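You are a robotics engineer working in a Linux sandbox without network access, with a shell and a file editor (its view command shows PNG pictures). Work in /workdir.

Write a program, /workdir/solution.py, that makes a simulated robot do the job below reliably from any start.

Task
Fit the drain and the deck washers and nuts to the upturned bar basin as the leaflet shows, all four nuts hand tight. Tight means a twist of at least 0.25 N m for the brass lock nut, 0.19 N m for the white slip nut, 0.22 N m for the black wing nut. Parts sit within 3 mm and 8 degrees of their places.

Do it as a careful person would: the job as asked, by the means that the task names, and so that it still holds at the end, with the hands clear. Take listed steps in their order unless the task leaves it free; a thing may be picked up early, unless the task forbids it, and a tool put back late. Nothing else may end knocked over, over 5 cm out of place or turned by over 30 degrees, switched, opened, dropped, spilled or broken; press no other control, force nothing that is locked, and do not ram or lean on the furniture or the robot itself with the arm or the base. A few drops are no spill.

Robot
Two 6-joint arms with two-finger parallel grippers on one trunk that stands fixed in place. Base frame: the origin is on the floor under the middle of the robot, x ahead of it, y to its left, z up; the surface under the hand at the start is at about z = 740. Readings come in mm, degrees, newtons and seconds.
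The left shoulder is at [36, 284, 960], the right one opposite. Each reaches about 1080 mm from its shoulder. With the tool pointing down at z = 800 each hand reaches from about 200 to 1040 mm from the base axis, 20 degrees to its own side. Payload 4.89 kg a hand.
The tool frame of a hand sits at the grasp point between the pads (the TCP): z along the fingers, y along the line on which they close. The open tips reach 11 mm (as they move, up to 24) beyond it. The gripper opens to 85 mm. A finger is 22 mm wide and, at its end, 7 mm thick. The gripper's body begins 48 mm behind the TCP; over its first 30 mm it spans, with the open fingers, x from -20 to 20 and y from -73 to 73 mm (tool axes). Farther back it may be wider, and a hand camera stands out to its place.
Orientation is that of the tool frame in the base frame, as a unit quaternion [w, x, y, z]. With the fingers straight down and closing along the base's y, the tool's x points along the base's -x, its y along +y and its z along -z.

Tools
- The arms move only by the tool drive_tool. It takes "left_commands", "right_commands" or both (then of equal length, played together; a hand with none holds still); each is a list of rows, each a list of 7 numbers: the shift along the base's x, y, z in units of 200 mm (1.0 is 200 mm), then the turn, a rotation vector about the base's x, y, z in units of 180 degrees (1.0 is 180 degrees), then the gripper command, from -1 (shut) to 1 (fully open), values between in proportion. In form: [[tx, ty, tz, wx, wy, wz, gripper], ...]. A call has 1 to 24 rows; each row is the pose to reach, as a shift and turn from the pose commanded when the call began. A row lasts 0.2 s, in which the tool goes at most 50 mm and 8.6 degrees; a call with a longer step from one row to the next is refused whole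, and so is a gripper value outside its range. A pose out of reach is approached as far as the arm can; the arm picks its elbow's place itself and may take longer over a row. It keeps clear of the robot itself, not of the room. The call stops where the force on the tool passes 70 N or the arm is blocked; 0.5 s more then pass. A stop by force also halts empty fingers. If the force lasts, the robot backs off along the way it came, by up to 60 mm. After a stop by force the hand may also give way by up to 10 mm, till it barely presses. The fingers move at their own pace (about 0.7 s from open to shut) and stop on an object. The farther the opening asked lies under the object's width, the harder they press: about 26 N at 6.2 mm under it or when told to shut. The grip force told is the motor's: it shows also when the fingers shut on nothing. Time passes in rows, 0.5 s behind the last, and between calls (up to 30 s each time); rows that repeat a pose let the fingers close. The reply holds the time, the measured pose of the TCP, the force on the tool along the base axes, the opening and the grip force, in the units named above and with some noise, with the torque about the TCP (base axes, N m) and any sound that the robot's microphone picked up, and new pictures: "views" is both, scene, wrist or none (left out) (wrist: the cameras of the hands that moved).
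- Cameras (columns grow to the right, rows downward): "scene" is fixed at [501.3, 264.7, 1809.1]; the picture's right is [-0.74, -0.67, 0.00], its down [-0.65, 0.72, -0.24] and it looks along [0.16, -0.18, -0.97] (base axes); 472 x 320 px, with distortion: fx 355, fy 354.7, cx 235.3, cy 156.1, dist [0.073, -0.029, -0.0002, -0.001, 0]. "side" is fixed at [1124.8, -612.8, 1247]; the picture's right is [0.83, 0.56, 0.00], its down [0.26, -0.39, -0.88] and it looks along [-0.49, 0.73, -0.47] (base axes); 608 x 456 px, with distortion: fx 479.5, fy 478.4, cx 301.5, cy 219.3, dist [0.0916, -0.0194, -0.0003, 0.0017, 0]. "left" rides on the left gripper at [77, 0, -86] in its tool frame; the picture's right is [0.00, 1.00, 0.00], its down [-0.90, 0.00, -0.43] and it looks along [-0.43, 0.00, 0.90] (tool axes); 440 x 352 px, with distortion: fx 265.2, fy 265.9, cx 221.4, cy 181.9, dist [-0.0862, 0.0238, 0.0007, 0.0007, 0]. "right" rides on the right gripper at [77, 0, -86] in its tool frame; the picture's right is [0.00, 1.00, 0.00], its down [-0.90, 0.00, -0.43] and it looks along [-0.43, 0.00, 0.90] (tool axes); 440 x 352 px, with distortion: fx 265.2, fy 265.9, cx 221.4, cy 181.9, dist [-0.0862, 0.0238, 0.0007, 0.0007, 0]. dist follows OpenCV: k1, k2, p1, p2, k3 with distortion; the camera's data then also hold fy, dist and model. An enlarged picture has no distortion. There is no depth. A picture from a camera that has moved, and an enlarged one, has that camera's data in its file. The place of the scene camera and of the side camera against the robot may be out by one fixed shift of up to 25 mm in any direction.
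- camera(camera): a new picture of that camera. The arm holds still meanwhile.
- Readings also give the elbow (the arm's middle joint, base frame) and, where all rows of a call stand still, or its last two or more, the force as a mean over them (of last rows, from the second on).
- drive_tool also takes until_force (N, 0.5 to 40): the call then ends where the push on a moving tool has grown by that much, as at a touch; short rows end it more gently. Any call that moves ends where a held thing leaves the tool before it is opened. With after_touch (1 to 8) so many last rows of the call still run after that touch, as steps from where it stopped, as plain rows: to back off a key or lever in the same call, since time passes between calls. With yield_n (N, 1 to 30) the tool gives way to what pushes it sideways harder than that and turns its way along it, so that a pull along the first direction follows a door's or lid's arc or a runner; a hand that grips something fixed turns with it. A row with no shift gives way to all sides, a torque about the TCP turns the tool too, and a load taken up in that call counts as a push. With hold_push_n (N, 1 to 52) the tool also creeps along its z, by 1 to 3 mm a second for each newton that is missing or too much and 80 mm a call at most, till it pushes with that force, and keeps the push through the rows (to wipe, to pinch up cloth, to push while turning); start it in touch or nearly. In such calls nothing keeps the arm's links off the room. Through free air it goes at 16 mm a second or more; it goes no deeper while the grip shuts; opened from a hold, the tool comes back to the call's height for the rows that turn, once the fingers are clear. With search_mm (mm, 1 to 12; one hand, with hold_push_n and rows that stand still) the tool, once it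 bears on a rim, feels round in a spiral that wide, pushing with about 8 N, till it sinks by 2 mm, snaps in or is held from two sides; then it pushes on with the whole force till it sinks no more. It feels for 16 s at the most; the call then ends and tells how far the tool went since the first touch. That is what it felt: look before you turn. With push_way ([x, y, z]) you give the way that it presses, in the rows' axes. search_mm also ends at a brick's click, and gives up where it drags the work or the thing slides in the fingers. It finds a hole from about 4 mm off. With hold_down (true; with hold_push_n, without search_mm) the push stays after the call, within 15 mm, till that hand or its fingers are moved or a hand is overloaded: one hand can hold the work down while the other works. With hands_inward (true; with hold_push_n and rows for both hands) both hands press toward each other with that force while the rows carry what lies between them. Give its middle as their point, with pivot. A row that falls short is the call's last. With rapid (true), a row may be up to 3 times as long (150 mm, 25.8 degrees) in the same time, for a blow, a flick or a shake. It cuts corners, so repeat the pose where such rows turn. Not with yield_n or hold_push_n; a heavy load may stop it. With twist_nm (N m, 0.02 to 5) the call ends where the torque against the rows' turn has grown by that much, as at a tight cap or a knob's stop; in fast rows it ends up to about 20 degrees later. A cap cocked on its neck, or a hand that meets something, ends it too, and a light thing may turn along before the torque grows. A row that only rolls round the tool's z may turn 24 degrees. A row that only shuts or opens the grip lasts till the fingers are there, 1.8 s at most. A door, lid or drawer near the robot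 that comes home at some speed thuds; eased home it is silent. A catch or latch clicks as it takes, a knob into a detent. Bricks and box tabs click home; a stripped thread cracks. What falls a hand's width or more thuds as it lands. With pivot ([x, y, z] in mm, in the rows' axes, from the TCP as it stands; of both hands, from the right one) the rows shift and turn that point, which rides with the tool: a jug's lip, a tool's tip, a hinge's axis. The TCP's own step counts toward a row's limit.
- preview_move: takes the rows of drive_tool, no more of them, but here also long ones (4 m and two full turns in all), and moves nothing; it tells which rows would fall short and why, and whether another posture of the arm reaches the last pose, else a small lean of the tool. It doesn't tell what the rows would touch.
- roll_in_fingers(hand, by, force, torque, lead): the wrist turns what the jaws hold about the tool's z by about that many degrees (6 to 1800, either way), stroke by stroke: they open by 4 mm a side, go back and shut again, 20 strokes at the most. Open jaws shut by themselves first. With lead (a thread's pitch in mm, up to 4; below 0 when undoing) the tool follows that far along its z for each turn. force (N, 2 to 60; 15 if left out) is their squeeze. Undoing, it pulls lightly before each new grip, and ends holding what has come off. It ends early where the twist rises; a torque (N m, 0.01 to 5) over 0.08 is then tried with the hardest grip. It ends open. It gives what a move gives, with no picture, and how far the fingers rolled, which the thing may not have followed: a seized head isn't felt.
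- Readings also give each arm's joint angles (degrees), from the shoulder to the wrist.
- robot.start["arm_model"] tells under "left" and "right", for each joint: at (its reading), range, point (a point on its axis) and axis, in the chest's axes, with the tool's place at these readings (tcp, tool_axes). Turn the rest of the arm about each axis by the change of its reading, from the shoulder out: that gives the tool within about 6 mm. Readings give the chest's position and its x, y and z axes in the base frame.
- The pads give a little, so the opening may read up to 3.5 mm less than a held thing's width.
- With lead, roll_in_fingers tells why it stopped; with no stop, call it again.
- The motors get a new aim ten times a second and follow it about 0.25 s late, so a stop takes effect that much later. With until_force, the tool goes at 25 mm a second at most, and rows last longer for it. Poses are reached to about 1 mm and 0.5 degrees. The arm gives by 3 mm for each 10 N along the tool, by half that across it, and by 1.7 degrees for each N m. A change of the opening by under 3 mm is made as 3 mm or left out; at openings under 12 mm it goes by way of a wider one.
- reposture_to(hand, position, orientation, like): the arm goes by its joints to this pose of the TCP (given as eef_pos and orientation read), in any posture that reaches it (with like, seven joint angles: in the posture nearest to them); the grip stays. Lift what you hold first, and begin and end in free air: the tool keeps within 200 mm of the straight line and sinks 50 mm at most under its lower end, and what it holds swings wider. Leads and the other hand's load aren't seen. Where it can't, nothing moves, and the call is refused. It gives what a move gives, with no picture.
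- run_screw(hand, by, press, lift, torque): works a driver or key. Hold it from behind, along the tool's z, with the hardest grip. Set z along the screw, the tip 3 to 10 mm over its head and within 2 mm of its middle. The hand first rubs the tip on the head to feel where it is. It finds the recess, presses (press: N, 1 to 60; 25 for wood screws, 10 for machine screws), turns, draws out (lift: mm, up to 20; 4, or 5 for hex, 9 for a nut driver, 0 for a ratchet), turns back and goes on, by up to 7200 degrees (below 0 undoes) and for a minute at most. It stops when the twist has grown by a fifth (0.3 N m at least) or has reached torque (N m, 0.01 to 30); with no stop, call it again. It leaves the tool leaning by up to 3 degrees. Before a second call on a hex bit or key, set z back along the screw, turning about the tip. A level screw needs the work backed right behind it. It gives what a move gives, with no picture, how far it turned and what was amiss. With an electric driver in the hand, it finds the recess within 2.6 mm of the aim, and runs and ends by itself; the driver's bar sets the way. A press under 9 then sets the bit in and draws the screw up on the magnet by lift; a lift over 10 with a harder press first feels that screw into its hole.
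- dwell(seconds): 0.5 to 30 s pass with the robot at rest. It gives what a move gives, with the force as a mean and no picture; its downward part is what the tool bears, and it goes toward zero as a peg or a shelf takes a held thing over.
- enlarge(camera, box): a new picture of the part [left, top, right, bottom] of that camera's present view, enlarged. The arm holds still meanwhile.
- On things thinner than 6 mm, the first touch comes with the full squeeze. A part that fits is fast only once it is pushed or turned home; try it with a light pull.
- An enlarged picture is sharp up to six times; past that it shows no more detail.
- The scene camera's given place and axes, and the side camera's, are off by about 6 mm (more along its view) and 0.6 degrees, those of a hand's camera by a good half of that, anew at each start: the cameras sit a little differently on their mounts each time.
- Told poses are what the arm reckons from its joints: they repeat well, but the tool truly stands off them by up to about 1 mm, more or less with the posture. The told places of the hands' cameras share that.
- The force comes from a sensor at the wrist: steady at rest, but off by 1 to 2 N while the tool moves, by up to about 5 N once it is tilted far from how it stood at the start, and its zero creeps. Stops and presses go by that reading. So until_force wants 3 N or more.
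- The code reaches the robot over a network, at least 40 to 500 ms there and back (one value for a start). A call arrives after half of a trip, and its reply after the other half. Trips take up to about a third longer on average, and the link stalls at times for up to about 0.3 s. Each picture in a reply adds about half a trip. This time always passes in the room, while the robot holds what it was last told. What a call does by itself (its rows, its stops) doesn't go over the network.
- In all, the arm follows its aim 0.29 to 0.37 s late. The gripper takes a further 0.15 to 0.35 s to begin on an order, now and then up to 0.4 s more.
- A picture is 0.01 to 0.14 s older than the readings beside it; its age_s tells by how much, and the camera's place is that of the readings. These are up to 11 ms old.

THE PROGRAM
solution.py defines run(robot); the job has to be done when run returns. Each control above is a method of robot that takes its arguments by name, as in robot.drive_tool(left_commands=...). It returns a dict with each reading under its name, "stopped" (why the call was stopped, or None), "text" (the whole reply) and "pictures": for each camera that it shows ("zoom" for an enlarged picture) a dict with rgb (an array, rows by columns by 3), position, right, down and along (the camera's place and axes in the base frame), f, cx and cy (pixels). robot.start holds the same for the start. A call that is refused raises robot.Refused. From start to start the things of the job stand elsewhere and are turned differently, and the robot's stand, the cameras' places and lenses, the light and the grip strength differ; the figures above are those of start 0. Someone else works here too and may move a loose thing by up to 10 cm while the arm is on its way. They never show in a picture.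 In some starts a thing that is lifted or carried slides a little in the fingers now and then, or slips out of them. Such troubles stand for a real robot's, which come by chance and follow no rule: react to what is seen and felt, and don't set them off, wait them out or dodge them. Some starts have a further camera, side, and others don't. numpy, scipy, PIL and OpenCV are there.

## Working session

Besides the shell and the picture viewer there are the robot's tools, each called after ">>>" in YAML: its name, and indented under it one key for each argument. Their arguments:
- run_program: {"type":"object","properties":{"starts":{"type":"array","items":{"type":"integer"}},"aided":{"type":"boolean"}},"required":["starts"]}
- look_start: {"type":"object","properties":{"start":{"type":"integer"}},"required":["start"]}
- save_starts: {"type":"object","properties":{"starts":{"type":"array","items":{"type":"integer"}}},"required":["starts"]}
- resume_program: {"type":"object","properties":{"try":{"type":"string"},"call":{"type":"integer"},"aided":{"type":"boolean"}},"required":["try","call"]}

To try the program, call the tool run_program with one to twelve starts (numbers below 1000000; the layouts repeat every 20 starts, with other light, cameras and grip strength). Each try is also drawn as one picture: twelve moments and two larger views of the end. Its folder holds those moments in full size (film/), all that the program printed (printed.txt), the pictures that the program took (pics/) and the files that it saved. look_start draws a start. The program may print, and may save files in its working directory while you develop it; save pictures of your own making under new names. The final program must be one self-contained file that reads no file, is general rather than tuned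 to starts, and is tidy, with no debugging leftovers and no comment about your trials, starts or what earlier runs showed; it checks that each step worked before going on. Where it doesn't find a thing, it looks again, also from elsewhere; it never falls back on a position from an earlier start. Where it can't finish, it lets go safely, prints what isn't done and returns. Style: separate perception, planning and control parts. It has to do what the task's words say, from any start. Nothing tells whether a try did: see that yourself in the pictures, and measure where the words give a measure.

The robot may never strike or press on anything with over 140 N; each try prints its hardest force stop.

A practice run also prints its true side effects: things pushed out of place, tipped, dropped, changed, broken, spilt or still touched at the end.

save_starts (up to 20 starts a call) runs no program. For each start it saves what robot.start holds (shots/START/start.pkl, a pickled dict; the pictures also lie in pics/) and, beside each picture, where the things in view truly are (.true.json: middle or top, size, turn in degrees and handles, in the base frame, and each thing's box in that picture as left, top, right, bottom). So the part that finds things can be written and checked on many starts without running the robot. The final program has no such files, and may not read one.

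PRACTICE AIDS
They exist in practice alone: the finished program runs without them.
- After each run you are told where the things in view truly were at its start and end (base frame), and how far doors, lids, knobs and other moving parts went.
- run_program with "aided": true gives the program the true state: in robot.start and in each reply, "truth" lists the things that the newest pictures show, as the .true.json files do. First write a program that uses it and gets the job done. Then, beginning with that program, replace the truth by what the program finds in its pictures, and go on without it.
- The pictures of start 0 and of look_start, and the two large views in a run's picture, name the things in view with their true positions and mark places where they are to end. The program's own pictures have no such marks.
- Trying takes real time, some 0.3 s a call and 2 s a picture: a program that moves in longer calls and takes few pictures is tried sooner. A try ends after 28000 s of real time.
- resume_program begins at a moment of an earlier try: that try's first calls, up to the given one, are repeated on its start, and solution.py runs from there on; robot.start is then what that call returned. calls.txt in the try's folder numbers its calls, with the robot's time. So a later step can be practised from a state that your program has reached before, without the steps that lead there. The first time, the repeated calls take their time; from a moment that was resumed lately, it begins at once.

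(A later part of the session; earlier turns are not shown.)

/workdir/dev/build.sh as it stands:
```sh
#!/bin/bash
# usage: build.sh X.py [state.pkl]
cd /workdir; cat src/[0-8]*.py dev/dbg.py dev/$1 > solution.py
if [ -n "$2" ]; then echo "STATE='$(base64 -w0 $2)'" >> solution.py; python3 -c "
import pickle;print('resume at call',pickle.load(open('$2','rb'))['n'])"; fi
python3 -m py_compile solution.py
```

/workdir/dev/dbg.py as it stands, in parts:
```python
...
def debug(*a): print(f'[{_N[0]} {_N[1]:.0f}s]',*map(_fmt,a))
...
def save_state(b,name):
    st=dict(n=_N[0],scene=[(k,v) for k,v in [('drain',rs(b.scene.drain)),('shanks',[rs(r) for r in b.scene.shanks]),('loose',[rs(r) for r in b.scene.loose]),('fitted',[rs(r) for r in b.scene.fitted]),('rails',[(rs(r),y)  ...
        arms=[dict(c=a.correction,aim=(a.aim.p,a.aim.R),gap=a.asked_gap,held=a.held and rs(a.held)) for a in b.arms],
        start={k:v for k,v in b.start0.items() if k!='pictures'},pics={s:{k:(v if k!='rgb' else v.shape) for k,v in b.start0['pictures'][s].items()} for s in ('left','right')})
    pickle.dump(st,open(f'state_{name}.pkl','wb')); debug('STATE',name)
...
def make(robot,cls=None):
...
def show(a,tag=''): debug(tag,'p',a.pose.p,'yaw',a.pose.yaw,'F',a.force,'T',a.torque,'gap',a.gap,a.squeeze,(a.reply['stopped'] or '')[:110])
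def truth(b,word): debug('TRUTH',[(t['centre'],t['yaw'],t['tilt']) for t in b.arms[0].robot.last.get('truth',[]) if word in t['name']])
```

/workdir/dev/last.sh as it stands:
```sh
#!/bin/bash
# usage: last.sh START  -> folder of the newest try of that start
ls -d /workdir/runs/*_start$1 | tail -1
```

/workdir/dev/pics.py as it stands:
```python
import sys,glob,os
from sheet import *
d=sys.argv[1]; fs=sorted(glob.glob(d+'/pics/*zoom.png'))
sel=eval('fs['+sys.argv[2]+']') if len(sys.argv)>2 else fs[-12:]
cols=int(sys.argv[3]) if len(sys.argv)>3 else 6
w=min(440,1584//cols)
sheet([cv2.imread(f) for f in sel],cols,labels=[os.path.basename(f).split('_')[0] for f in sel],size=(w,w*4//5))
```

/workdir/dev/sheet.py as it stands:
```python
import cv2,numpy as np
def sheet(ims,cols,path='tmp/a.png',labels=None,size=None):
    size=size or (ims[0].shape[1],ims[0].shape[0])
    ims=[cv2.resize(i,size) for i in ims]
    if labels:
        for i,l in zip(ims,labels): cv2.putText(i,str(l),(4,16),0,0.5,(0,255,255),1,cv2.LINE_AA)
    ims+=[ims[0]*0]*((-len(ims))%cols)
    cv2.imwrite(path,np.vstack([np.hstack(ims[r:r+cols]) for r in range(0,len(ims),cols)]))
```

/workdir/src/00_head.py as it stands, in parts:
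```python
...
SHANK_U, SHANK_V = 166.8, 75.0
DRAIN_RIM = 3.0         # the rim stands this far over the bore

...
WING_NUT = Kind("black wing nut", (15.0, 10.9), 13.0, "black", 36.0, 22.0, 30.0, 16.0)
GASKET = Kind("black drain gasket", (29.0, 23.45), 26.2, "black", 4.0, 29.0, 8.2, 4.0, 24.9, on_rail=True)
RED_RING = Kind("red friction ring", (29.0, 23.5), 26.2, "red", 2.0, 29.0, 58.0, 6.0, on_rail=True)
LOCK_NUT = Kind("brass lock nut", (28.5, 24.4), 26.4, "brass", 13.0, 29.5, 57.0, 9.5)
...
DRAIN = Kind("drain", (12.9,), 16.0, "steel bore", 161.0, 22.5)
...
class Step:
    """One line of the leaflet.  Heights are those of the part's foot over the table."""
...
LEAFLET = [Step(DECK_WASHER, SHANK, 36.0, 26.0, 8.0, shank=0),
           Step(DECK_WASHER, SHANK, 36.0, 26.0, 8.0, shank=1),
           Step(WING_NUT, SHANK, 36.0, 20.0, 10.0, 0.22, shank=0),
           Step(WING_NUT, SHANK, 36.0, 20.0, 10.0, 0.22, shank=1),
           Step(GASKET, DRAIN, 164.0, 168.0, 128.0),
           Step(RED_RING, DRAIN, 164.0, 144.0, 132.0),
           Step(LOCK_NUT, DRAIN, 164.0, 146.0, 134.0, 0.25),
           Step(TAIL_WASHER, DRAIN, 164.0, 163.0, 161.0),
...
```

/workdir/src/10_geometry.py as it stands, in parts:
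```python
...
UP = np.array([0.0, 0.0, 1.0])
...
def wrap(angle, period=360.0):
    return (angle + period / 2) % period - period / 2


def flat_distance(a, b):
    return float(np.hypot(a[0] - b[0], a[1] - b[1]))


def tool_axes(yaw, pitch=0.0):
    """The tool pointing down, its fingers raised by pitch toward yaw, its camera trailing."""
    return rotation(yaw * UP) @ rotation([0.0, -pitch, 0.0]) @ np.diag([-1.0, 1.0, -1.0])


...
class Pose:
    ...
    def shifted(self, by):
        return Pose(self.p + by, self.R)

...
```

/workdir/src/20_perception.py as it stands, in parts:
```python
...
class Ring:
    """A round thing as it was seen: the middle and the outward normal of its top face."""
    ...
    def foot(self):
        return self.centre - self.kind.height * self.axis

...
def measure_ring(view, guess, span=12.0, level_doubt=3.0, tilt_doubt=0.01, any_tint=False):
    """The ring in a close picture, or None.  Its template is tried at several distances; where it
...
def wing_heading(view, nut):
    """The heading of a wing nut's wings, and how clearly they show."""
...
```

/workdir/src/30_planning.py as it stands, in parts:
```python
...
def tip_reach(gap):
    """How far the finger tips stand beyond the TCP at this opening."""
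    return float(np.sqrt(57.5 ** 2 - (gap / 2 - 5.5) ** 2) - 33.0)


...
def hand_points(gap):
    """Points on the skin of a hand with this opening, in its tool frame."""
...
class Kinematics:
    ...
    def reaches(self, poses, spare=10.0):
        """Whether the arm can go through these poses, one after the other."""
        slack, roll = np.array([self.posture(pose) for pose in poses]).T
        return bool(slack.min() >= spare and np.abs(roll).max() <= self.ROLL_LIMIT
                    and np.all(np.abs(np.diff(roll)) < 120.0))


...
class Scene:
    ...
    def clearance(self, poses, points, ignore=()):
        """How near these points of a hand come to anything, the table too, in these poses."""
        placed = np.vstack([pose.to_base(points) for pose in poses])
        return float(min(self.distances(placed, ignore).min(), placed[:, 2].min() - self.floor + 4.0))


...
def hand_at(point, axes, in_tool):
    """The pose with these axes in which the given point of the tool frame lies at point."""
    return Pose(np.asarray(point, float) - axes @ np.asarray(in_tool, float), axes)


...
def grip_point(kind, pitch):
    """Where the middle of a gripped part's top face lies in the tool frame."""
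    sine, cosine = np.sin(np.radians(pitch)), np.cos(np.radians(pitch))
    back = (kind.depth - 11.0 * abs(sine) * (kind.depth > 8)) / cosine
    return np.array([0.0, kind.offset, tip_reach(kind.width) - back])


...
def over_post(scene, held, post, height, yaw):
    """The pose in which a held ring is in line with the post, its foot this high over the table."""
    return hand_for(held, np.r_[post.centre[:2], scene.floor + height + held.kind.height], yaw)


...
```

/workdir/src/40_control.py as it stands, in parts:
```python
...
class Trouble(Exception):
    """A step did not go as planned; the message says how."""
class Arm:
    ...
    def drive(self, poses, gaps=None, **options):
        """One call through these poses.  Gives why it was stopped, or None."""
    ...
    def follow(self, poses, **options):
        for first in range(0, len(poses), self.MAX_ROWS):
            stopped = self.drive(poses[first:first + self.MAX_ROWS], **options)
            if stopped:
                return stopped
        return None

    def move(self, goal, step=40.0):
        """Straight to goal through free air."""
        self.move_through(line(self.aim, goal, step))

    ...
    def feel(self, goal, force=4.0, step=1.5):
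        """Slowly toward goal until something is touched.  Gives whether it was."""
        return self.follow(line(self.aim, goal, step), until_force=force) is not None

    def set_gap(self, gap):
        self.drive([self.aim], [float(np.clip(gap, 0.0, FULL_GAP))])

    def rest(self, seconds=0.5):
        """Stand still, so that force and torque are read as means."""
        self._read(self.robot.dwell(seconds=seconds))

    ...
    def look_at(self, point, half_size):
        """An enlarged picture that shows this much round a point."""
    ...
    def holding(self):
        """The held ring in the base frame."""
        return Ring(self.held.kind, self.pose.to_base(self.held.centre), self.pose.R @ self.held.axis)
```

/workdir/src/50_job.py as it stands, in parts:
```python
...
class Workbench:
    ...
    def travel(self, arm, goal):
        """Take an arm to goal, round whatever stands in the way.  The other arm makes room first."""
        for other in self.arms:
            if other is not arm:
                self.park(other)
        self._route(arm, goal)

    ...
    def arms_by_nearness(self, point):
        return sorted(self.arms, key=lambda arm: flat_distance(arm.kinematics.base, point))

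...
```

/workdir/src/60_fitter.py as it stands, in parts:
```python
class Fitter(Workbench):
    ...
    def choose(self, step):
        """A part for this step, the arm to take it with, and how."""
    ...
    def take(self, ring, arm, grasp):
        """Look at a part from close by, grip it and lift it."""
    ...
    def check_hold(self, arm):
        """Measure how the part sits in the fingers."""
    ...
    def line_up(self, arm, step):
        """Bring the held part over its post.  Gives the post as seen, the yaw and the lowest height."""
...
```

```bash
cd /workdir/dev; cat $(./last.sh 4)/printed.txt | cut -c1-200 | head -40; python3 pics.py $(./last.sh 4) 1:19 6
```

```text
[67 97s] hover black drain gasket left Grasp(yaw=np.float64(0.0), pitch=0.0, opening=15.2, cost=np.float64(-0.3911320675254424)) ([644.53 307.56 755.84], 1.34, 0.88)
[70 102s] down p [645.3 282.2 775. ] yaw 0.00 F [-0.8  0.  -0.2] T [-0.09 -0.09  0.01] gap 14.80 0.10 stopped in row 8 (left hand): the force on the tool changed by as much as was asked; the commanded
[71 104s] closed 7.60 37.10 [-0.6  1.2  0. ]
[71 104s] expect [ 0.73 25.4  19.21] [ 0. -0. -1.]
[73 105s] held [ 0.38 25.71 18.83] [  1.14  -0.56 -57.29] 0.73 gap 7.60 36.40
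[75 110s] post 0.00 168.00 [816.19  74.92 901.  ] ([816.02  75.14 901.16], 1.00)
[76 110s] held [ 0.37 25.74 18.92] [  1.41  -0.65 -57.28] 0.69 gap 7.60 36.90
[78 114s] STATE above4
[79 116s] felt p [816.6  49.6 928.5] yaw 0.00 F [ 0.1 -0.1  1. ] T [0.   0.   0.03] gap 7.60 36.70 stopped in row 5 (left hand): the force on the tool changed by as much as was asked; the commanded po
[79 116s] foot [815.73  75.24 905.44]
[80 116s]    true black drain gasket (((816.00, 74.00, 908.00), (905.00, 911.00), -88.00, 1))
[83 118s]    true black drain gasket (((816.00, 74.00, 881.00), (868.00, 894.00), -86.00, 17))
[86 126s] hover red friction ring left Grasp(yaw=np.float64(0.0), pitch=0.0, opening=72.0, cost=np.float64(-6.5)) ([739.34 310.32 754.6 ], 0.23, 0.92)
[89 130s] down p [739.5 310.4 768.6] yaw -0.11 F [ 0.9  0.1 -0.3] T [0.   0.15 0.04] gap 72.50 0.10 
[90 132s] closed 58.00 36.20 [ 0.   0.4 -0.1]
[90 132s] expect [ 0.23 -0.2  14.2 ] [ 0.   -0.01 -1.  ]
[92 134s] held [ 0.06  0.43 13.95] [  0.12  -0.42 -57.3 ] 0.90 gap 58.00 36.10
[94 138s] post 0.00 138.00 [816.02  75.14 901.16] ([816.16  75.36 901.32], 1.00)
[95 138s] held [-0.1   0.4  14.26] [  0.4   -0.43 -57.3 ] 0.94 gap 58.00 36.20
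[97 141s] STATE above5
[98 145s] felt p [816.4  75.6 907. ] yaw 0.46 F [-0.4  0.4 -0.7] T [-0.05 -0.04  0.02] gap 58.00 35.60 stopped in row 18 (left hand): the force on the tool changed by as much as was asked; the command
[98 145s] foot [816.41  75.78 890.73]
[99 145s]    true red friction ring (((817.00, 75.00, 891.00), (890.00, 893.00), -89.00, 0))
[102 148s]    true red friction ring (((817.00, 74.00, 883.00), (873.00, 894.00), -88.00, 15))
[105 156s] hover brass lock nut left Grasp(yaw=np.float64(0.0), pitch=0.0, opening=71.0, cost=np.float64(-6.5)) ([753.98 442.85 753.48], 0.18, 0.89)
[108 160s] down p [754.3 443.  764.4] yaw -0.23 F [0.4 0.2 0.3] T [-0.01  0.07  0.03] gap 71.70 0.10 
[109 162s] closed 56.30 36.30 [0.2 1.  0.4]
[109 162s] expect [0.11 0.13 9.92] [ 0.  0. -1.]
[111 164s] held [ 0.29  0.44 10.01] [  0.21   0.22 -57.3 ] 0.87 gap 56.30 36.30
[113 169s] post 0.00 134.00 [816.16  75.36 901.32] ([816.14  75.23 901.51], 1.00)
[114 169s] held [0.32 0.43 9.87] [ -0.07   0.22 -57.3 ] 0.80 gap 56.30 36.40
[116 172s] STATE above6
[117 176s] felt p [817.   75.  914.1] yaw -0.23 F [1.  0.3 0.2] T [-0.04  0.15  0.03] gap 56.30 36.50 stopped in row 18 (left hand): the force on the tool changed by as much as was asked; the commande
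[117 176s] foot [816.8   75.43 891.23]
[118 176s]    true brass lock nut (((817.00, 75.00, 897.00), (891.00, 904.00), -142.00, 0))
[119 179s] first p [815.5  74.5 914.1] yaw -119.59 F [ 0.5  0.7 -0.9] T [-0.06  0.11  0.03] gap 56.30 36.00 
[120 179s]    true lock (((815.00, 74.00, 897.00), (891.00, 904.00), 98.00, 0))
[125 188s] stroke0 p [818.9  76.8 916.7] yaw -244.84 F [-0.3  0.5  0.3] T [-0.04 -0.01  0.02] gap 49.30 0.00 
[126 188s]    true lock (((816.00, 75.00, 892.00), (879.00, 904.00), 98.00, 9))
[126 188s] STATE seated
```

View /workdir/tmp/a.png

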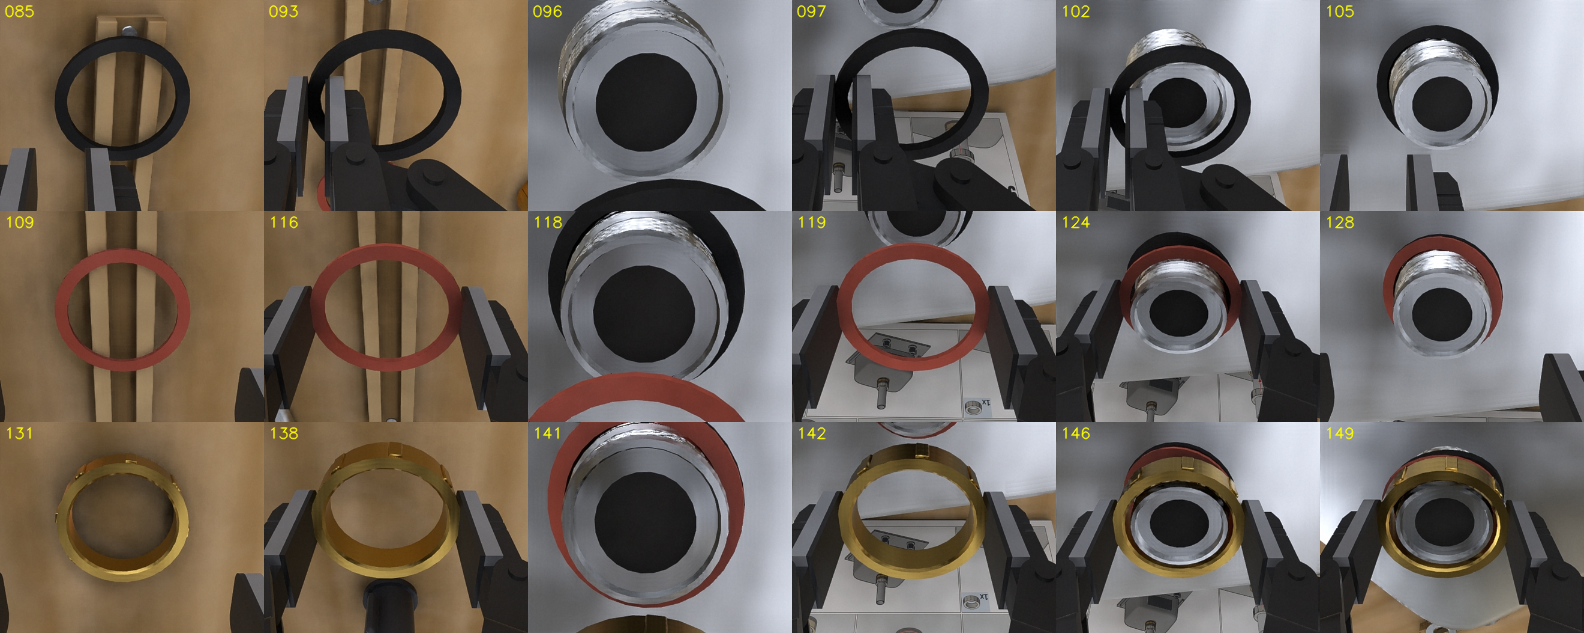

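```bash
cd /workdir && cat > dev/e9.py <<'E'
def run(robot):
    b=make(robot)
    arm=b.arms[0]; ring=[r for r in b.scene.loose if r.kind is GASKET][0]
    def gp(r,up=0): return hand_at(r.centre+up*UP,tool_axes(0),[0,0,tip_reach(56)-9])
    b.travel(arm,gp(ring,55))
    for gap in (56,55,54,53,52,50,48):
        arm.set_gap(72)
        seen=measure_ring(arm.look_at(ring.centre,45),ring,12,2); ring.centre=seen.centre
        arm.move(gp(seen,15)); arm.move(gp(seen),5)
        arm.set_gap(gap); g0=arm.gap
        arm.move(gp(seen,12),2); arm.rest(2); arm.look_at(seen.centre+12*UP,42); debug(gap,g0,arm.gap,arm.squeeze,seen.centre); truth(b,'gasket')
        arm.move(gp(seen,12).shifted([0,30,0]),15); arm.move(gp(seen,12),15);arm.look_at(seen.centre+12*UP,42); truth(b,'gasket')
        arm.move(gp(seen),4); arm.set_gap(72); arm.move(gp(seen,55))
E
dev/build.sh e9.py runs/011_start4/state_cal.pkl
```

```text
resume at call 62
```

>>> resume_program:
  try: "011_start4"
  call: 62
  aided: true

```text
start 4: the program crashed; ended at 126 s after 29 calls; force stops 0; side effects: barsink gasket is still touched; picture: runs/016_start4/film.png
truly, at the start (base frame, mm): upturned bar basin middle [775.0, 69.0, 822.0], turned -81.0 degrees; black drain gasket middle [645.0, 307.0, 754.0], turned -88.0 degrees; red friction ring middle [740.0, 310.0, 753.0], turned -90.0 degrees; white tailpiece washer middle [557.0, 351.0, 746.0], turned -112.0 degrees; chrome tailpiece middle [848.0, -267.0, 790.0], turned 3.0 degrees; steel deck washer middle [658.0, -180.0, 753.0], turned -90.0 degrees; steel deck washer middle [726.0, -180.0, 753.0], turned -90.0 degrees; brass lock nut middle [754.0, 443.0, 746.0], turned -142.0 degrees; white slip nut middle [775.0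, -327.0, 748.0], turned 75.0 degrees; black wing nut middle [853.0, 442.0, 758.0], turned 31.0 degrees; black wing nut middle [864.0, -195.0, 758.0], turned -104.0 degrees
truly, at the end (base frame, mm): upturned bar basin middle [775.0, 69.0, 822.0], turned -81.0 degrees; black drain gasket middle [645.0, 307.0, 754.0], turned -88.0 degrees; red friction ring middle [740.0, 310.0, 753.0], turned -90.0 degrees; white tailpiece washer middle [557.0, 351.0, 746.0], turned -112.0 degrees; chrome tailpiece middle [848.0, -267.0, 790.0], turned 3.0 degrees; steel deck washer middle [658.0, -180.0, 753.0], turned -90.0 degrees; steel deck washer middle [726.0, -180.0, 753.0], turned -90.0 degrees; brass lock nut middle [754.0, 443.0, 746.0], turned -142.0 degrees; white slip nut middle [775.0, -327.0, 748.0], turned 75.0 degrees; black wing nut middle [853.0, 442.0, 758.0], turned 31.0 degrees; black wing nut middle [864.0, -195.0, 758.0], turned -104.0 degrees
[73 104s] 56 56.30 56.30 0.70 [644.17 307.41 756.37]
[73 104s] TRUTH (((645.00, 308.00, 765.00), -88.00, 0))
[76 107s] TRUTH (((644.00, 307.00, 766.00), -88.00, 0))
[87 121s] 55 55.70 55.70 0.10 [644.19 307.41 756.59]
[87 121s] TRUTH (((645.00, 307.00, 754.00), -88.00, 0))
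[90 124s] TRUTH (((645.00, 307.00, 754.00), -88.00, 0))
Traceback (most recent call last):
  File "solution.py", line 1187, in run
    arm.move(gp(seen),4); arm.set_gap(72); arm.move(gp(seen,55))
    ~~~~~~~~^^^^^^^^^^^^
  File "solution.py", line 851, in move
    self.move_through(line(self.aim, goal, step))
    ~~~~~~~~~~~~~~~~~^^^^^^^^^^^^^^^^^^^^^^^^^^^^
  File "solution.py", line 861, in move_through
    raise Trouble(f"the {self.side} arm fell short of its pose")
<run_path>.Trouble: the left arm fell short of its pose
```

```bash
cd /workdir && cat > dev/e9.py <<'E'
def run(robot):
    b=make(robot)
    arm=b.arms[0]; ring=[r for r in b.scene.loose if r.kind is GASKET][0]
    def gp(r,up=0): return hand_at(r.centre+up*UP,tool_axes(0),[0,0,tip_reach(56)-9])
    b.travel(arm,gp(ring,55))
    for gap in (54.5,54,53,52,55,56,50,54,53,48,55):
        arm.set_gap(72)
        seen=measure_ring(arm.look_at(ring.centre,45),ring,12,2); ring.centre=seen.centre
        arm.move(gp(seen,15)); arm.move(gp(seen),5)
        arm.set_gap(gap); g0=(arm.gap,arm.squeeze)
        arm.move(gp(seen,12),2); arm.rest(2); arm.look_at(seen.centre+12*UP,42)
        z=lambda:[t['centre'][2] for t in arm.robot.last['truth'] if 'gasket' in t['name']][0]
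        z1=z()
        arm.move(gp(seen,12).shifted([0,30,0]),15); arm.move(gp(seen,12),15);arm.look_at(seen.centre+12*UP,42); z2=z()
        debug(gap,g0,arm.gap,arm.squeeze,z1,z2)
        if z2>760: arm.move(gp(seen,1),4)
        arm.set_gap(72); arm.move(gp(seen,55))
E
dev/build.sh e9.py runs/011_start4/state_cal.pkl
```

```text
resume at call 62
```

>>> resume_program:
  try: "011_start4"
  call: 62
  aided: true

```text
start 4: the program ran to its end; ended at 269 s after 148 calls; force stops 0; side effects: none; picture: runs/017_start4/film.png
truly, at the start (base frame, mm): upturned bar basin middle [775.0, 69.0, 822.0], turned -81.0 degrees; black drain gasket middle [645.0, 307.0, 754.0], turned -88.0 degrees; red friction ring middle [740.0, 310.0, 753.0], turned -90.0 degrees; white tailpiece washer middle [557.0, 351.0, 746.0], turned -112.0 degrees; chrome tailpiece middle [848.0, -267.0, 790.0], turned 3.0 degrees; steel deck washer middle [658.0, -180.0, 753.0], turned -90.0 degrees; steel deck washer middle [726.0, -180.0, 753.0], turned -90.0 degrees; brass lock nut middle [754.0, 443.0, 746.0], turned -142.0 degrees; white slip nut middle [775.0, -327.0, 748.0], turned 75.0 degrees; black wing nut middle [853.0, 442.0, 758.0], turned 31.0 degrees; black wing nut middle [864.0, -195.0, 758.0], turned -104.0 degrees
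truly, at the end (base frame, mm): upturned bar basin middle [775.0, 69.0, 822.0], turned -81.0 degrees; black drain gasket middle [644.0, 309.0, 754.0], turned -86.0 degrees; red friction ring middle [740.0, 310.0, 753.0], turned -90.0 degrees; white tailpiece washer middle [557.0, 351.0, 746.0], turned -112.0 degrees; chrome tailpiece middle [848.0, -267.0, 790.0], turned 3.0 degrees; steel deck washer middle [658.0, -180.0, 753.0], turned -90.0 degrees; steel deck washer middle [726.0, -180.0, 753.0], turned -90.0 degrees; brass lock nut middle [754.0, 443.0, 746.0], turned -142.0 degrees; white slip nut middle [775.0, -327.0, 748.0], turned 75.0 degrees; black wing nut middle [853.0, 442.0, 758.0], turned 31.0 degrees; black wing nut middle [864.0, -195.0, 758.0], turned -104.0 degrees
[76 107s] 54.50 (54.30, 0.70) 54.30 0.10 754.00 754.00
[89 122s] 54 (54.90, 0.90) 54.30 0.00 754.00 754.00
[102 138s] 53 (53.50, 1.10) 53.20 0.00 754.00 754.00
[115 153s] 52 (52.90, 0.50) 52.40 0.10 754.00 754.00
[128 169s] 55 (55.70, 0.90) 55.20 0.00 754.00 754.00
[141 184s] 56 (56.30, 0.60) 56.30 0.70 765.00 765.00
[155 202s] 50 (50.70, 0.90) 50.40 0.10 754.00 754.00
[168 218s] 54 (54.90, 0.40) 54.30 0.00 754.00 754.00
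[181 234s] 53 (53.50, 0.90) 53.20 0.00 754.00 754.00
[194 250s] 48 (48.70, 0.20) 48.40 0.00 754.00 754.00
[207 265s] 55 (55.70, 0.60) 55.70 1.10 764.00 764.00
```

```bash
cd /workdir && cat > dev/e9.py <<'E'
def tr(b,arm,post,size=45):
    arm.look_at(post.centre,size)
    debug('   true',[(x['name'][:9],x['centre'],x['tilt']) for x in arm.robot.last['truth'] if 'gasket' in x['name'] or 'red' in x['name']])
def run(robot):
    b=make(robot); arm=b.arms[0]; post=b.scene.drain
    arm.feel(over_post(b.scene,arm.held,post,138,0),3.5,1.25); show(arm,'felt'); tr(b,arm,post)
    for k in range(3):
        arm.drive([arm.aim]*2,hold_push_n=5,search_mm=2.5); show(arm,'search'); debug(arm.reply['stopped'],arm.holding().foot); tr(b,arm,post)
        if arm.holding().foot[2]<882: break
    b.check_hold(arm)
E
dev/build.sh e9.py runs/015_start4/state_above5.pkl; head -3 runs/015_start4/calls.txt; tail -2 runs/015_start4/calls.txt
```

```text
resume at call 97
1 1.7 s drive_tool
2 2.7 s drive_tool
3 2.8 s enlarge
125 187.6 s dwell
126 187.7 s enlarge
```

>>> resume_program:
  try: "015_start4"
  call: 97
  aided: true

```text
start 4: the program ran to its end; ended at 153 s after 6 calls; force stops 0; side effects: barsink gasket is still touched; barsink fibre is still touched; picture: runs/018_start4/film.png
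truly, at the start (base frame, mm): upturned bar basin middle [775.0, 69.0, 822.0], turned -81.0 degrees; black drain gasket middle [645.0, 307.0, 754.0], turned -88.0 degrees; red friction ring middle [740.0, 310.0, 753.0], turned -90.0 degrees; white tailpiece washer middle [557.0, 351.0, 746.0], turned -112.0 degrees; chrome tailpiece middle [848.0, -267.0, 790.0], turned 3.0 degrees; steel deck washer middle [658.0, -180.0, 753.0], turned -90.0 degrees; steel deck washer middle [726.0, -180.0, 753.0], turned -90.0 degrees; brass lock nut middle [754.0, 443.0, 746.0], turned -142.0 degrees; white slip nut middle [775.0, -327.0, 748.0], turned 75.0 degrees; black wing nut middle [853.0, 442.0, 758.0], turned 31.0 degrees; black wing nut middle [864.0, -195.0, 758.0], turned -104.0 degrees
truly, at the end (base frame, mm): upturned bar basin middle [775.0, 69.0, 822.0], turned -81.0 degrees; black drain gasket middle [817.0, 74.0, 877.0], turned -87.0 degrees; red friction ring middle [817.0, 75.0, 882.0], turned -91.0 degrees; white tailpiece washer middle [557.0, 351.0, 746.0], turned -112.0 degrees; chrome tailpiece middle [848.0, -267.0, 790.0], turned 3.0 degrees; steel deck washer middle [658.0, -180.0, 753.0], turned -90.0 degrees; steel deck washer middle [726.0, -180.0, 753.0], turned -90.0 degrees; brass lock nut middle [754.0, 443.0, 746.0], turned -142.0 degrees; white slip nut middle [775.0, -327.0, 748.0], turned 75.0 degrees; black wing nut middle [853.0, 442.0, 758.0], turned 31.0 degrees; black wing nut middle [864.0, -195.0, 758.0], turned -104.0 degrees; leaflet middle [1102.0, 14.0, 873.0], turned -90.0 degrees
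[99 147s] felt p [816.3  75.7 906.5] yaw 0.46 F [-0.3  0.6 -0.5] T [-0.07 -0.05  0.01] gap 58.00 35.80 stopped in row 19 (left hand): the force on the tool changed by as much as was asked; the commanded pose now l
[100 147s]    true ((black dra, (817.00, 74.00, 880.00), 14), (red frict, (817.00, 75.00, 891.00), 0))
[101 153s] search p [816.2  75.2 897.1] yaw -1.37 F [0.5 0.6 0.7] T [-0.06  0.11  0.05] gap 58.00 36.20 stopped in row 2 (left hand): it sank and bears again, or is held from two sides; the commanded pose is now th
[101 153s] stopped in row 2 (left hand): it sank and bears again, or is held from two sides; the commanded pose is now the measured one [816.26  75.58 880.84]
[102 153s]    true ((black dra, (817.00, 74.00, 877.00), 3), (red frict, (817.00, 75.00, 882.00), 0))
[103 153s] held [-0.24  0.39 14.44] [  0.84  -0.51 -57.29] 0.52 gap 58.00 36.20
```

```bash
cd /workdir && cat >> src/30_planning.py <<'E'


TURNING_PITCHES = (0.0, 12.0, 22.0, 48.0, 56.0)


@dataclass(frozen=True)
class Strokes:
    """How a hand turns a nut: at this pitch, from yaw first down to yaw last, again and again."""
    kind: Kind
    pitch: float
    first: float = 0.0
    last: float = 0.0

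    @property
    def opening(self):
        return 2 * self.kind.radius + 10.0

    def pose(self, top, yaw):
        in_tool = grip_point(self.kind, self.pitch) - (5.0 if self.pitch > 30.0 else 0.0) * UP
        return hand_at(top, tool_axes(yaw, self.pitch), in_tool)


def plan_strokes(scene, kinematics, nut, step, pitch):
    """The longest strokes at this pitch that stay clear of everything, or None."""
    grip = Strokes(nut.kind, pitch)
    tops = [nut.centre, np.r_[nut.centre[:2], scene.floor + step.seat + nut.kind.height]]
    hands = np.vstack([hand_points(nut.kind.width), hand_points(grip.opening)])
    limit = 350.0 if pitch < 30.0 else 80.0
    runs = [[]]
    for yaw in np.arange(-limit, limit + 1.0, 10.0):
        poses = [grip.pose(top, yaw) for top in tops]
        if kinematics.reaches([grip.pose(tops[0], yaw - 10.0)] + poses) and scene.clearance(poses, hands, [nut]) > 2.0:
            runs[-1].append(yaw)
        else:
            runs.append([])
    run = max(runs, key=lambda yaws: len(yaws) - abs(sum(yaws)) / 1e5)
    least, most = (180.0, 180.0) if nut.kind is WING_NUT else (60.0, 240.0 if pitch == 0.0 else 140.0)
    if not run or run[-1] - run[0] < least:
        return None
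    span = min(most, run[-1] - run[0])
    middle = np.clip(0.0, run[0] + span / 2, run[-1] - span / 2) if pitch else np.mean(run)
    return Strokes(nut.kind, pitch, middle + span / 2, middle - span / 2)
E
cat >> src/60_fitter.py <<'E'

    def lower(self, arm, step, post, yaw, low):
        """Take the held part down its post by feel, rubbing it over what it catches on."""
        past = 4.0 if step.kind.offset or low < step.seat + 1.0 else 0.0
        goal = over_post(self.scene, arm.held, post, low - past, yaw)
        for _ in range(4):
            touched = arm.feel(goal, 3.5, 1.25)
            height = arm.holding().foot[2] - self.scene.floor
            show(arm, f"lowered to {height:.1f}")
            if not touched or height <= step.carry:
                return
            arm.drive([arm.aim] * 2, hold_push_n=5.0, search_mm=2.5, push_way=[0.0, 0.0, -1.0])
            show(arm, f"searched {arm.holding().foot[2] - self.scene.floor:.1f}")
            if arm.aim.p[2] < goal.p[2] + 1.0:
                return
            goal = arm.aim.shifted((goal.p[2] - arm.aim.p[2]) * UP)
        raise Trouble(f"the {step.kind.name} does not go on")

    def let_go(self, arm):
        """Open the fingers and lift them clear of the part."""
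        ring = arm.holding()
        arm.set_gap(ring.kind.width + 9.0)
        arm.held = None
        return ring

    def put_on(self, arm, step):
        post, yaw, low = self.line_up(arm, step)
        self.lower(arm, step, post, yaw, low)
        ring = self.let_go(arm)
        clear = max(step.entry + 12.0, ring.centre[2] - self.scene.floor + 25.0)
        arm.move(arm.aim.shifted((self.scene.floor + clear + ring.kind.depth - ring.centre[2]) * UP), 20.0)
        top = self.scene.floor + step.seat + step.kind.height + (7.5 if step.twist else 0.0)
        fitted = Ring(step.kind, np.r_[post.centre[:2], top])
        self.scene.fitted.append(fitted)
        return fitted

    def choose_strokes(self, step, nut):
        for pitch, arm in product(TURNING_PITCHES, self.arms_by_nearness(nut.centre)):
            strokes = plan_strokes(self.scene, arm.kinematics, nut, step, pitch)
            if strokes:
                return arm, strokes
        raise Trouble(f"no hand can turn the {nut.kind.name}")

    def turn(self, arm, strokes, nut, start, by, rate, **options):
        """Swing the hand round the nut by this angle, following its thread if it is gripped.
        Gives the yaw reached and whether something ended the stroke."""
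        lead = THREAD_PITCH / 360.0 * (by < 0)
        count = int(np.ceil(abs(by) / rate))
        stopped = arm.follow([strokes.pose(nut.centre + lead * angle * UP, start + angle)
                              for angle in by * np.arange(1, count + 1) / count], **options)
        done = by / 2 + wrap(arm.aim.yaw - start - by / 2)
        nut.centre = nut.centre + lead * done * UP
        return start + done, stopped is not None

    def twist_on(self, arm, nut):
        """The torque about the nut's axis that the wrist feels at rest."""
        arm.rest()
        return float(arm.torque[2] + np.cross(arm.pose.p - nut.centre, arm.force)[2] / 1000.0)

    def screw_down(self, step, nut):
        arm, strokes = self.choose_strokes(step, nut)
        debug(arm.side, strokes.pitch, strokes.first, strokes.last)
        yaw = (strokes.first + strokes.last) / 2
        pose = strokes.pose(nut.centre, yaw)
        self.travel(arm, pose.shifted(-45.0 * pose.R[:, 2]))
        arm.set_gap(strokes.opening)
        view = arm.look_at(nut.centre, nut.kind.radius + 14.0)
        seen = measure_ring(view, nut, 10.0, 3.0, 5.0, any_tint=True)
        debug("nut", nut.centre, seen and (seen.centre, seen.tilt, seen.support)); truth(self, nut.kind.name)
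        if seen is not None:
            nut.centre = seen.centre
        if nut.kind is WING_NUT:
            yaw = strokes.first - (strokes.first - wing_heading(view, nut)[0]) % 180.0
        arm.move(strokes.pose(nut.centre, arm.aim.yaw), 15.0)
        here = (strokes.first + strokes.last) / 2
        fast = 22.0 if strokes.pitch == 0.0 else 8.0
        for stroke in range(30):
            if abs(yaw - here) > 0.5:
                arm.follow([strokes.pose(nut.centre, a) for a in np.linspace(here, yaw, int(abs(yaw - here) / fast) + 2)[1:]])
            arm.set_gap(nut.kind.width - 8.0)
            here, stiff = self.turn(arm, strokes, nut, yaw, min(-1.0, strokes.last - yaw), min(fast, 12.0), twist_nm=0.15)
            show(arm, f"stroke {stroke} top {nut.centre[2]:.1f}")
            if hasattr(self, "spy_nut"): arm.look_at(nut.centre, 45); truth(self, nut.kind.name)
            if stiff:
                return arm, strokes, here
            arm.set_gap(strokes.opening)
            yaw = strokes.first
E
python3 - <<'E'
p='/workdir/src/00_head.py'; s=open(p).read()
s=s.replace("DRAIN_RIM = 3.0 ","THREAD_PITCH = 2.0\nDRAIN_RIM = 3.0 ").replace("Step(RED_RING, DRAIN, 164.0, 144.0, 132.0)","Step(RED_RING, DRAIN, 164.0, 142.0, 132.0)").replace("Step(LOCK_NUT, DRAIN, 164.0, 146.0","Step(LOCK_NUT, DRAIN, 164.0, 147.5")
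open(p,'w').write(s)
E
cat > dev/e10.py <<'E'
def tr(b,arm,post,size=45):
    arm.look_at(post.centre,size)
    debug('   true',[(x['name'][:9],x['centre'],x['yaw'],x['tilt']) for x in arm.robot.last['truth'] if flat_distance(x['centre'],post.centre)<20])
def run(robot):
    b=make(robot); b.spy_nut=1
    for step in LEAFLET[4:]:
        ring,arm,g=b.choose(step)
        b.take(ring,arm,g); save_state(b,'held%d'%LEAFLET.index(step))
        nut=b.put_on(arm,step); tr(b,arm,b.scene.drain); save_state(b,'on%d'%LEAFLET.index(step))
        if step.twist:
            arm,strokes,yaw=b.screw_down(step,nut)
            for i in range(8):
                t=b.twist_on(arm,nut); show(arm,'twist %.2f'%t); tr(b,arm,nut)
                if t>0.9: break
                yaw,_=b.turn(arm,strokes,nut,yaw,-6,3)
            arm.set_gap(strokes.opening); debug('free',b.twist_on(arm,nut))
            arm.move(arm.aim.shifted(-50*arm.aim.R[:,2])); tr(b,arm,nut)
E
dev/build.sh e10.py runs/011_start4/state_cal.pkl
```

```text
resume at call 62
```

>>> resume_program:
  try: "011_start4"
  call: 62
  aided: true

```text
start 4: the program ran to its end; ended at 528 s after 241 calls; force stops 0; side effects: none; picture: runs/019_start4/film.png
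truly, at the start (base frame, mm): upturned bar basin middle [775.0, 69.0, 822.0], turned -81.0 degrees; black drain gasket middle [645.0, 307.0, 754.0], turned -88.0 degrees; red friction ring middle [740.0, 310.0, 753.0], turned -90.0 degrees; white tailpiece washer middle [557.0, 351.0, 746.0], turned -112.0 degrees; chrome tailpiece middle [848.0, -267.0, 790.0], turned 3.0 degrees; steel deck washer middle [658.0, -180.0, 753.0], turned -90.0 degrees; steel deck washer middle [726.0, -180.0, 753.0], turned -90.0 degrees; brass lock nut middle [754.0, 443.0, 746.0], turned -142.0 degrees; white slip nut middle [775.0, -327.0, 748.0], turned 75.0 degrees; black wing nut middle [853.0, 442.0, 758.0], turned 31.0 degrees; black wing nut middle [864.0, -195.0, 758.0], turned -104.0 degrees
truly, at the end (base frame, mm): upturned bar basin middle [775.0, 68.0, 822.0], turned -81.0 degrees; black drain gasket middle [817.0, 74.0, 874.0], turned -138.0 degrees; red friction ring middle [817.0, 74.0, 877.0], turned 177.0 degrees; white tailpiece washer middle [817.0, 75.0, 907.0], turned -111.0 degrees; chrome tailpiece middle [817.0, 75.0, 955.0], turned -116.0 degrees; steel deck washer middle [658.0, -180.0, 753.0], turned -90.0 degrees; steel deck washer middle [726.0, -180.0, 753.0], turned -90.0 degrees; brass lock nut middle [817.0, 74.0, 884.0], turned 110.0 degrees; white slip nut middle [817.0, 74.0, 903.0], turned -64.0 degrees; black wing nut middle [853.0, 442.0, 758.0], turned 31.0 degrees; black wing nut middle [864.0, -195.0, 758.0], turned -104.0 degrees; leaflet middle [1102.0, 14.0, 873.0], turned -90.0 degrees
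10.1 p [814.2  82.2 916.5] yaw -70.06 F [ 2.9  8.  -1.7] T [-0.41  0.01 -0.04] gap 54.00 35.90 
[283 501s] TRUTH (((817.00, 74.00, 903.00), 43.00, 0))
[287 514s] stroke 10 top 909.5 p [812.3  78.4 915.8] yaw -41.68 F [ 6.5  0.2 -0.9] T [-0.45  0.19 -0.69] gap 53.50 35.30 stopped in row 16 (left hand): the torque grew by the amount asked; the commanded pose is now the measured one
[288 514s] TRUTH (((817.00, 74.00, 903.00), -59.00, 0))
[289 515s] twist -0.42 p [812.2  78.4 915.8] yaw -41.24 F [ 5.1  1.3 -1.3] T [-0.48 -0.01 -0.39] gap 53.50 35.00 
[290 515s]    true ((black dra, (817.00, 74.00, 874.00), -138.00, 0), (red frict, (817.00, 74.00, 877.00), 177.00, 0), (white tai, (817.00, 75.00, 907.00), -111.00, 0), (chrome ta, (817.00, 75.00, 955.00), -116.00, 0), (brass loc, (817.00, 74.00, 884.00), 110.00, 0), (white sli, (817.00, 74.00, 903.00), -59.00, 0))
[292 518s] twist -0.05 p [812.4  78.9 915.7] yaw -46.00 F [11.8 -1.1 -1.3] T [-0.48 -0.02  0.01] gap 53.50 35.30 
[293 518s]    true ((black dra, (817.00, 74.00, 874.00), -138.00, 0), (red frict, (817.00, 74.00, 877.00), 177.00, 0), (white tai, (817.00, 75.00, 907.00), -111.00, 0), (chrome ta, (817.00, 75.00, 955.00), -116.00, 0), (brass loc, (817.00, 74.00, 884.00), 110.00, 0), (white sli, (817.00, 74.00, 903.00), -64.00, 0))
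[295 521s] twist 0.23 p [811.5  81.  915.9] yaw -51.83 F [ 6.1  4.2 -0.8] T [-0.4  -0.08  0.29] gap 53.20 33.70 
[296 521s]    true ((black dra, (817.00, 74.00, 874.00), -138.00, 0), (red frict, (817.00, 74.00, 877.00), 177.00, 0), (white tai, (817.00, 75.00, 907.00), -111.00, 0), (chrome ta, (817.00, 75.00, 955.00), -116.00, 0), (brass loc, (817.00, 74.00, 884.00), 110.00, 0), (white sli, (817.00, 74.00, 903.00), -65.00, 0))
[298 523s] twist 0.93 p [811.9  81.8 916.1] yaw -56.94 F [ 2.   6.3 -1.9] T [-0.53 -0.09  0.97] gap 53.50 34.90 
[299 523s]    true ((black dra, (817.00, 74.00, 874.00), -138.00, 0), (red frict, (817.00, 74.00, 877.00), 177.00, 0), (white tai, (817.00, 75.00, 907.00), -111.00, 0), (chrome ta, (817.00, 75.00, 955.00), -116.00, 0), (brass loc, (817.00, 74.00, 884.00), 110.00, 0), (white sli, (817.00, 74.00, 903.00), -65.00, 0))
[301 526s] free -0.27
[303 527s]    true ((black dra, (817.00, 74.00, 874.00), -138.00, 0), (red frict, (817.00, 74.00, 877.00), 177.00, 0), (white tai, (817.00, 75.00, 907.00), -111.00, 0), (chrome ta, (817.00, 75.00, 955.00), -116.00, 0), (brass loc, (817.00, 74.00, 884.00), 110.00, 0), (white sli, (817.00, 74.00, 903.00), -64.00, 0))
```

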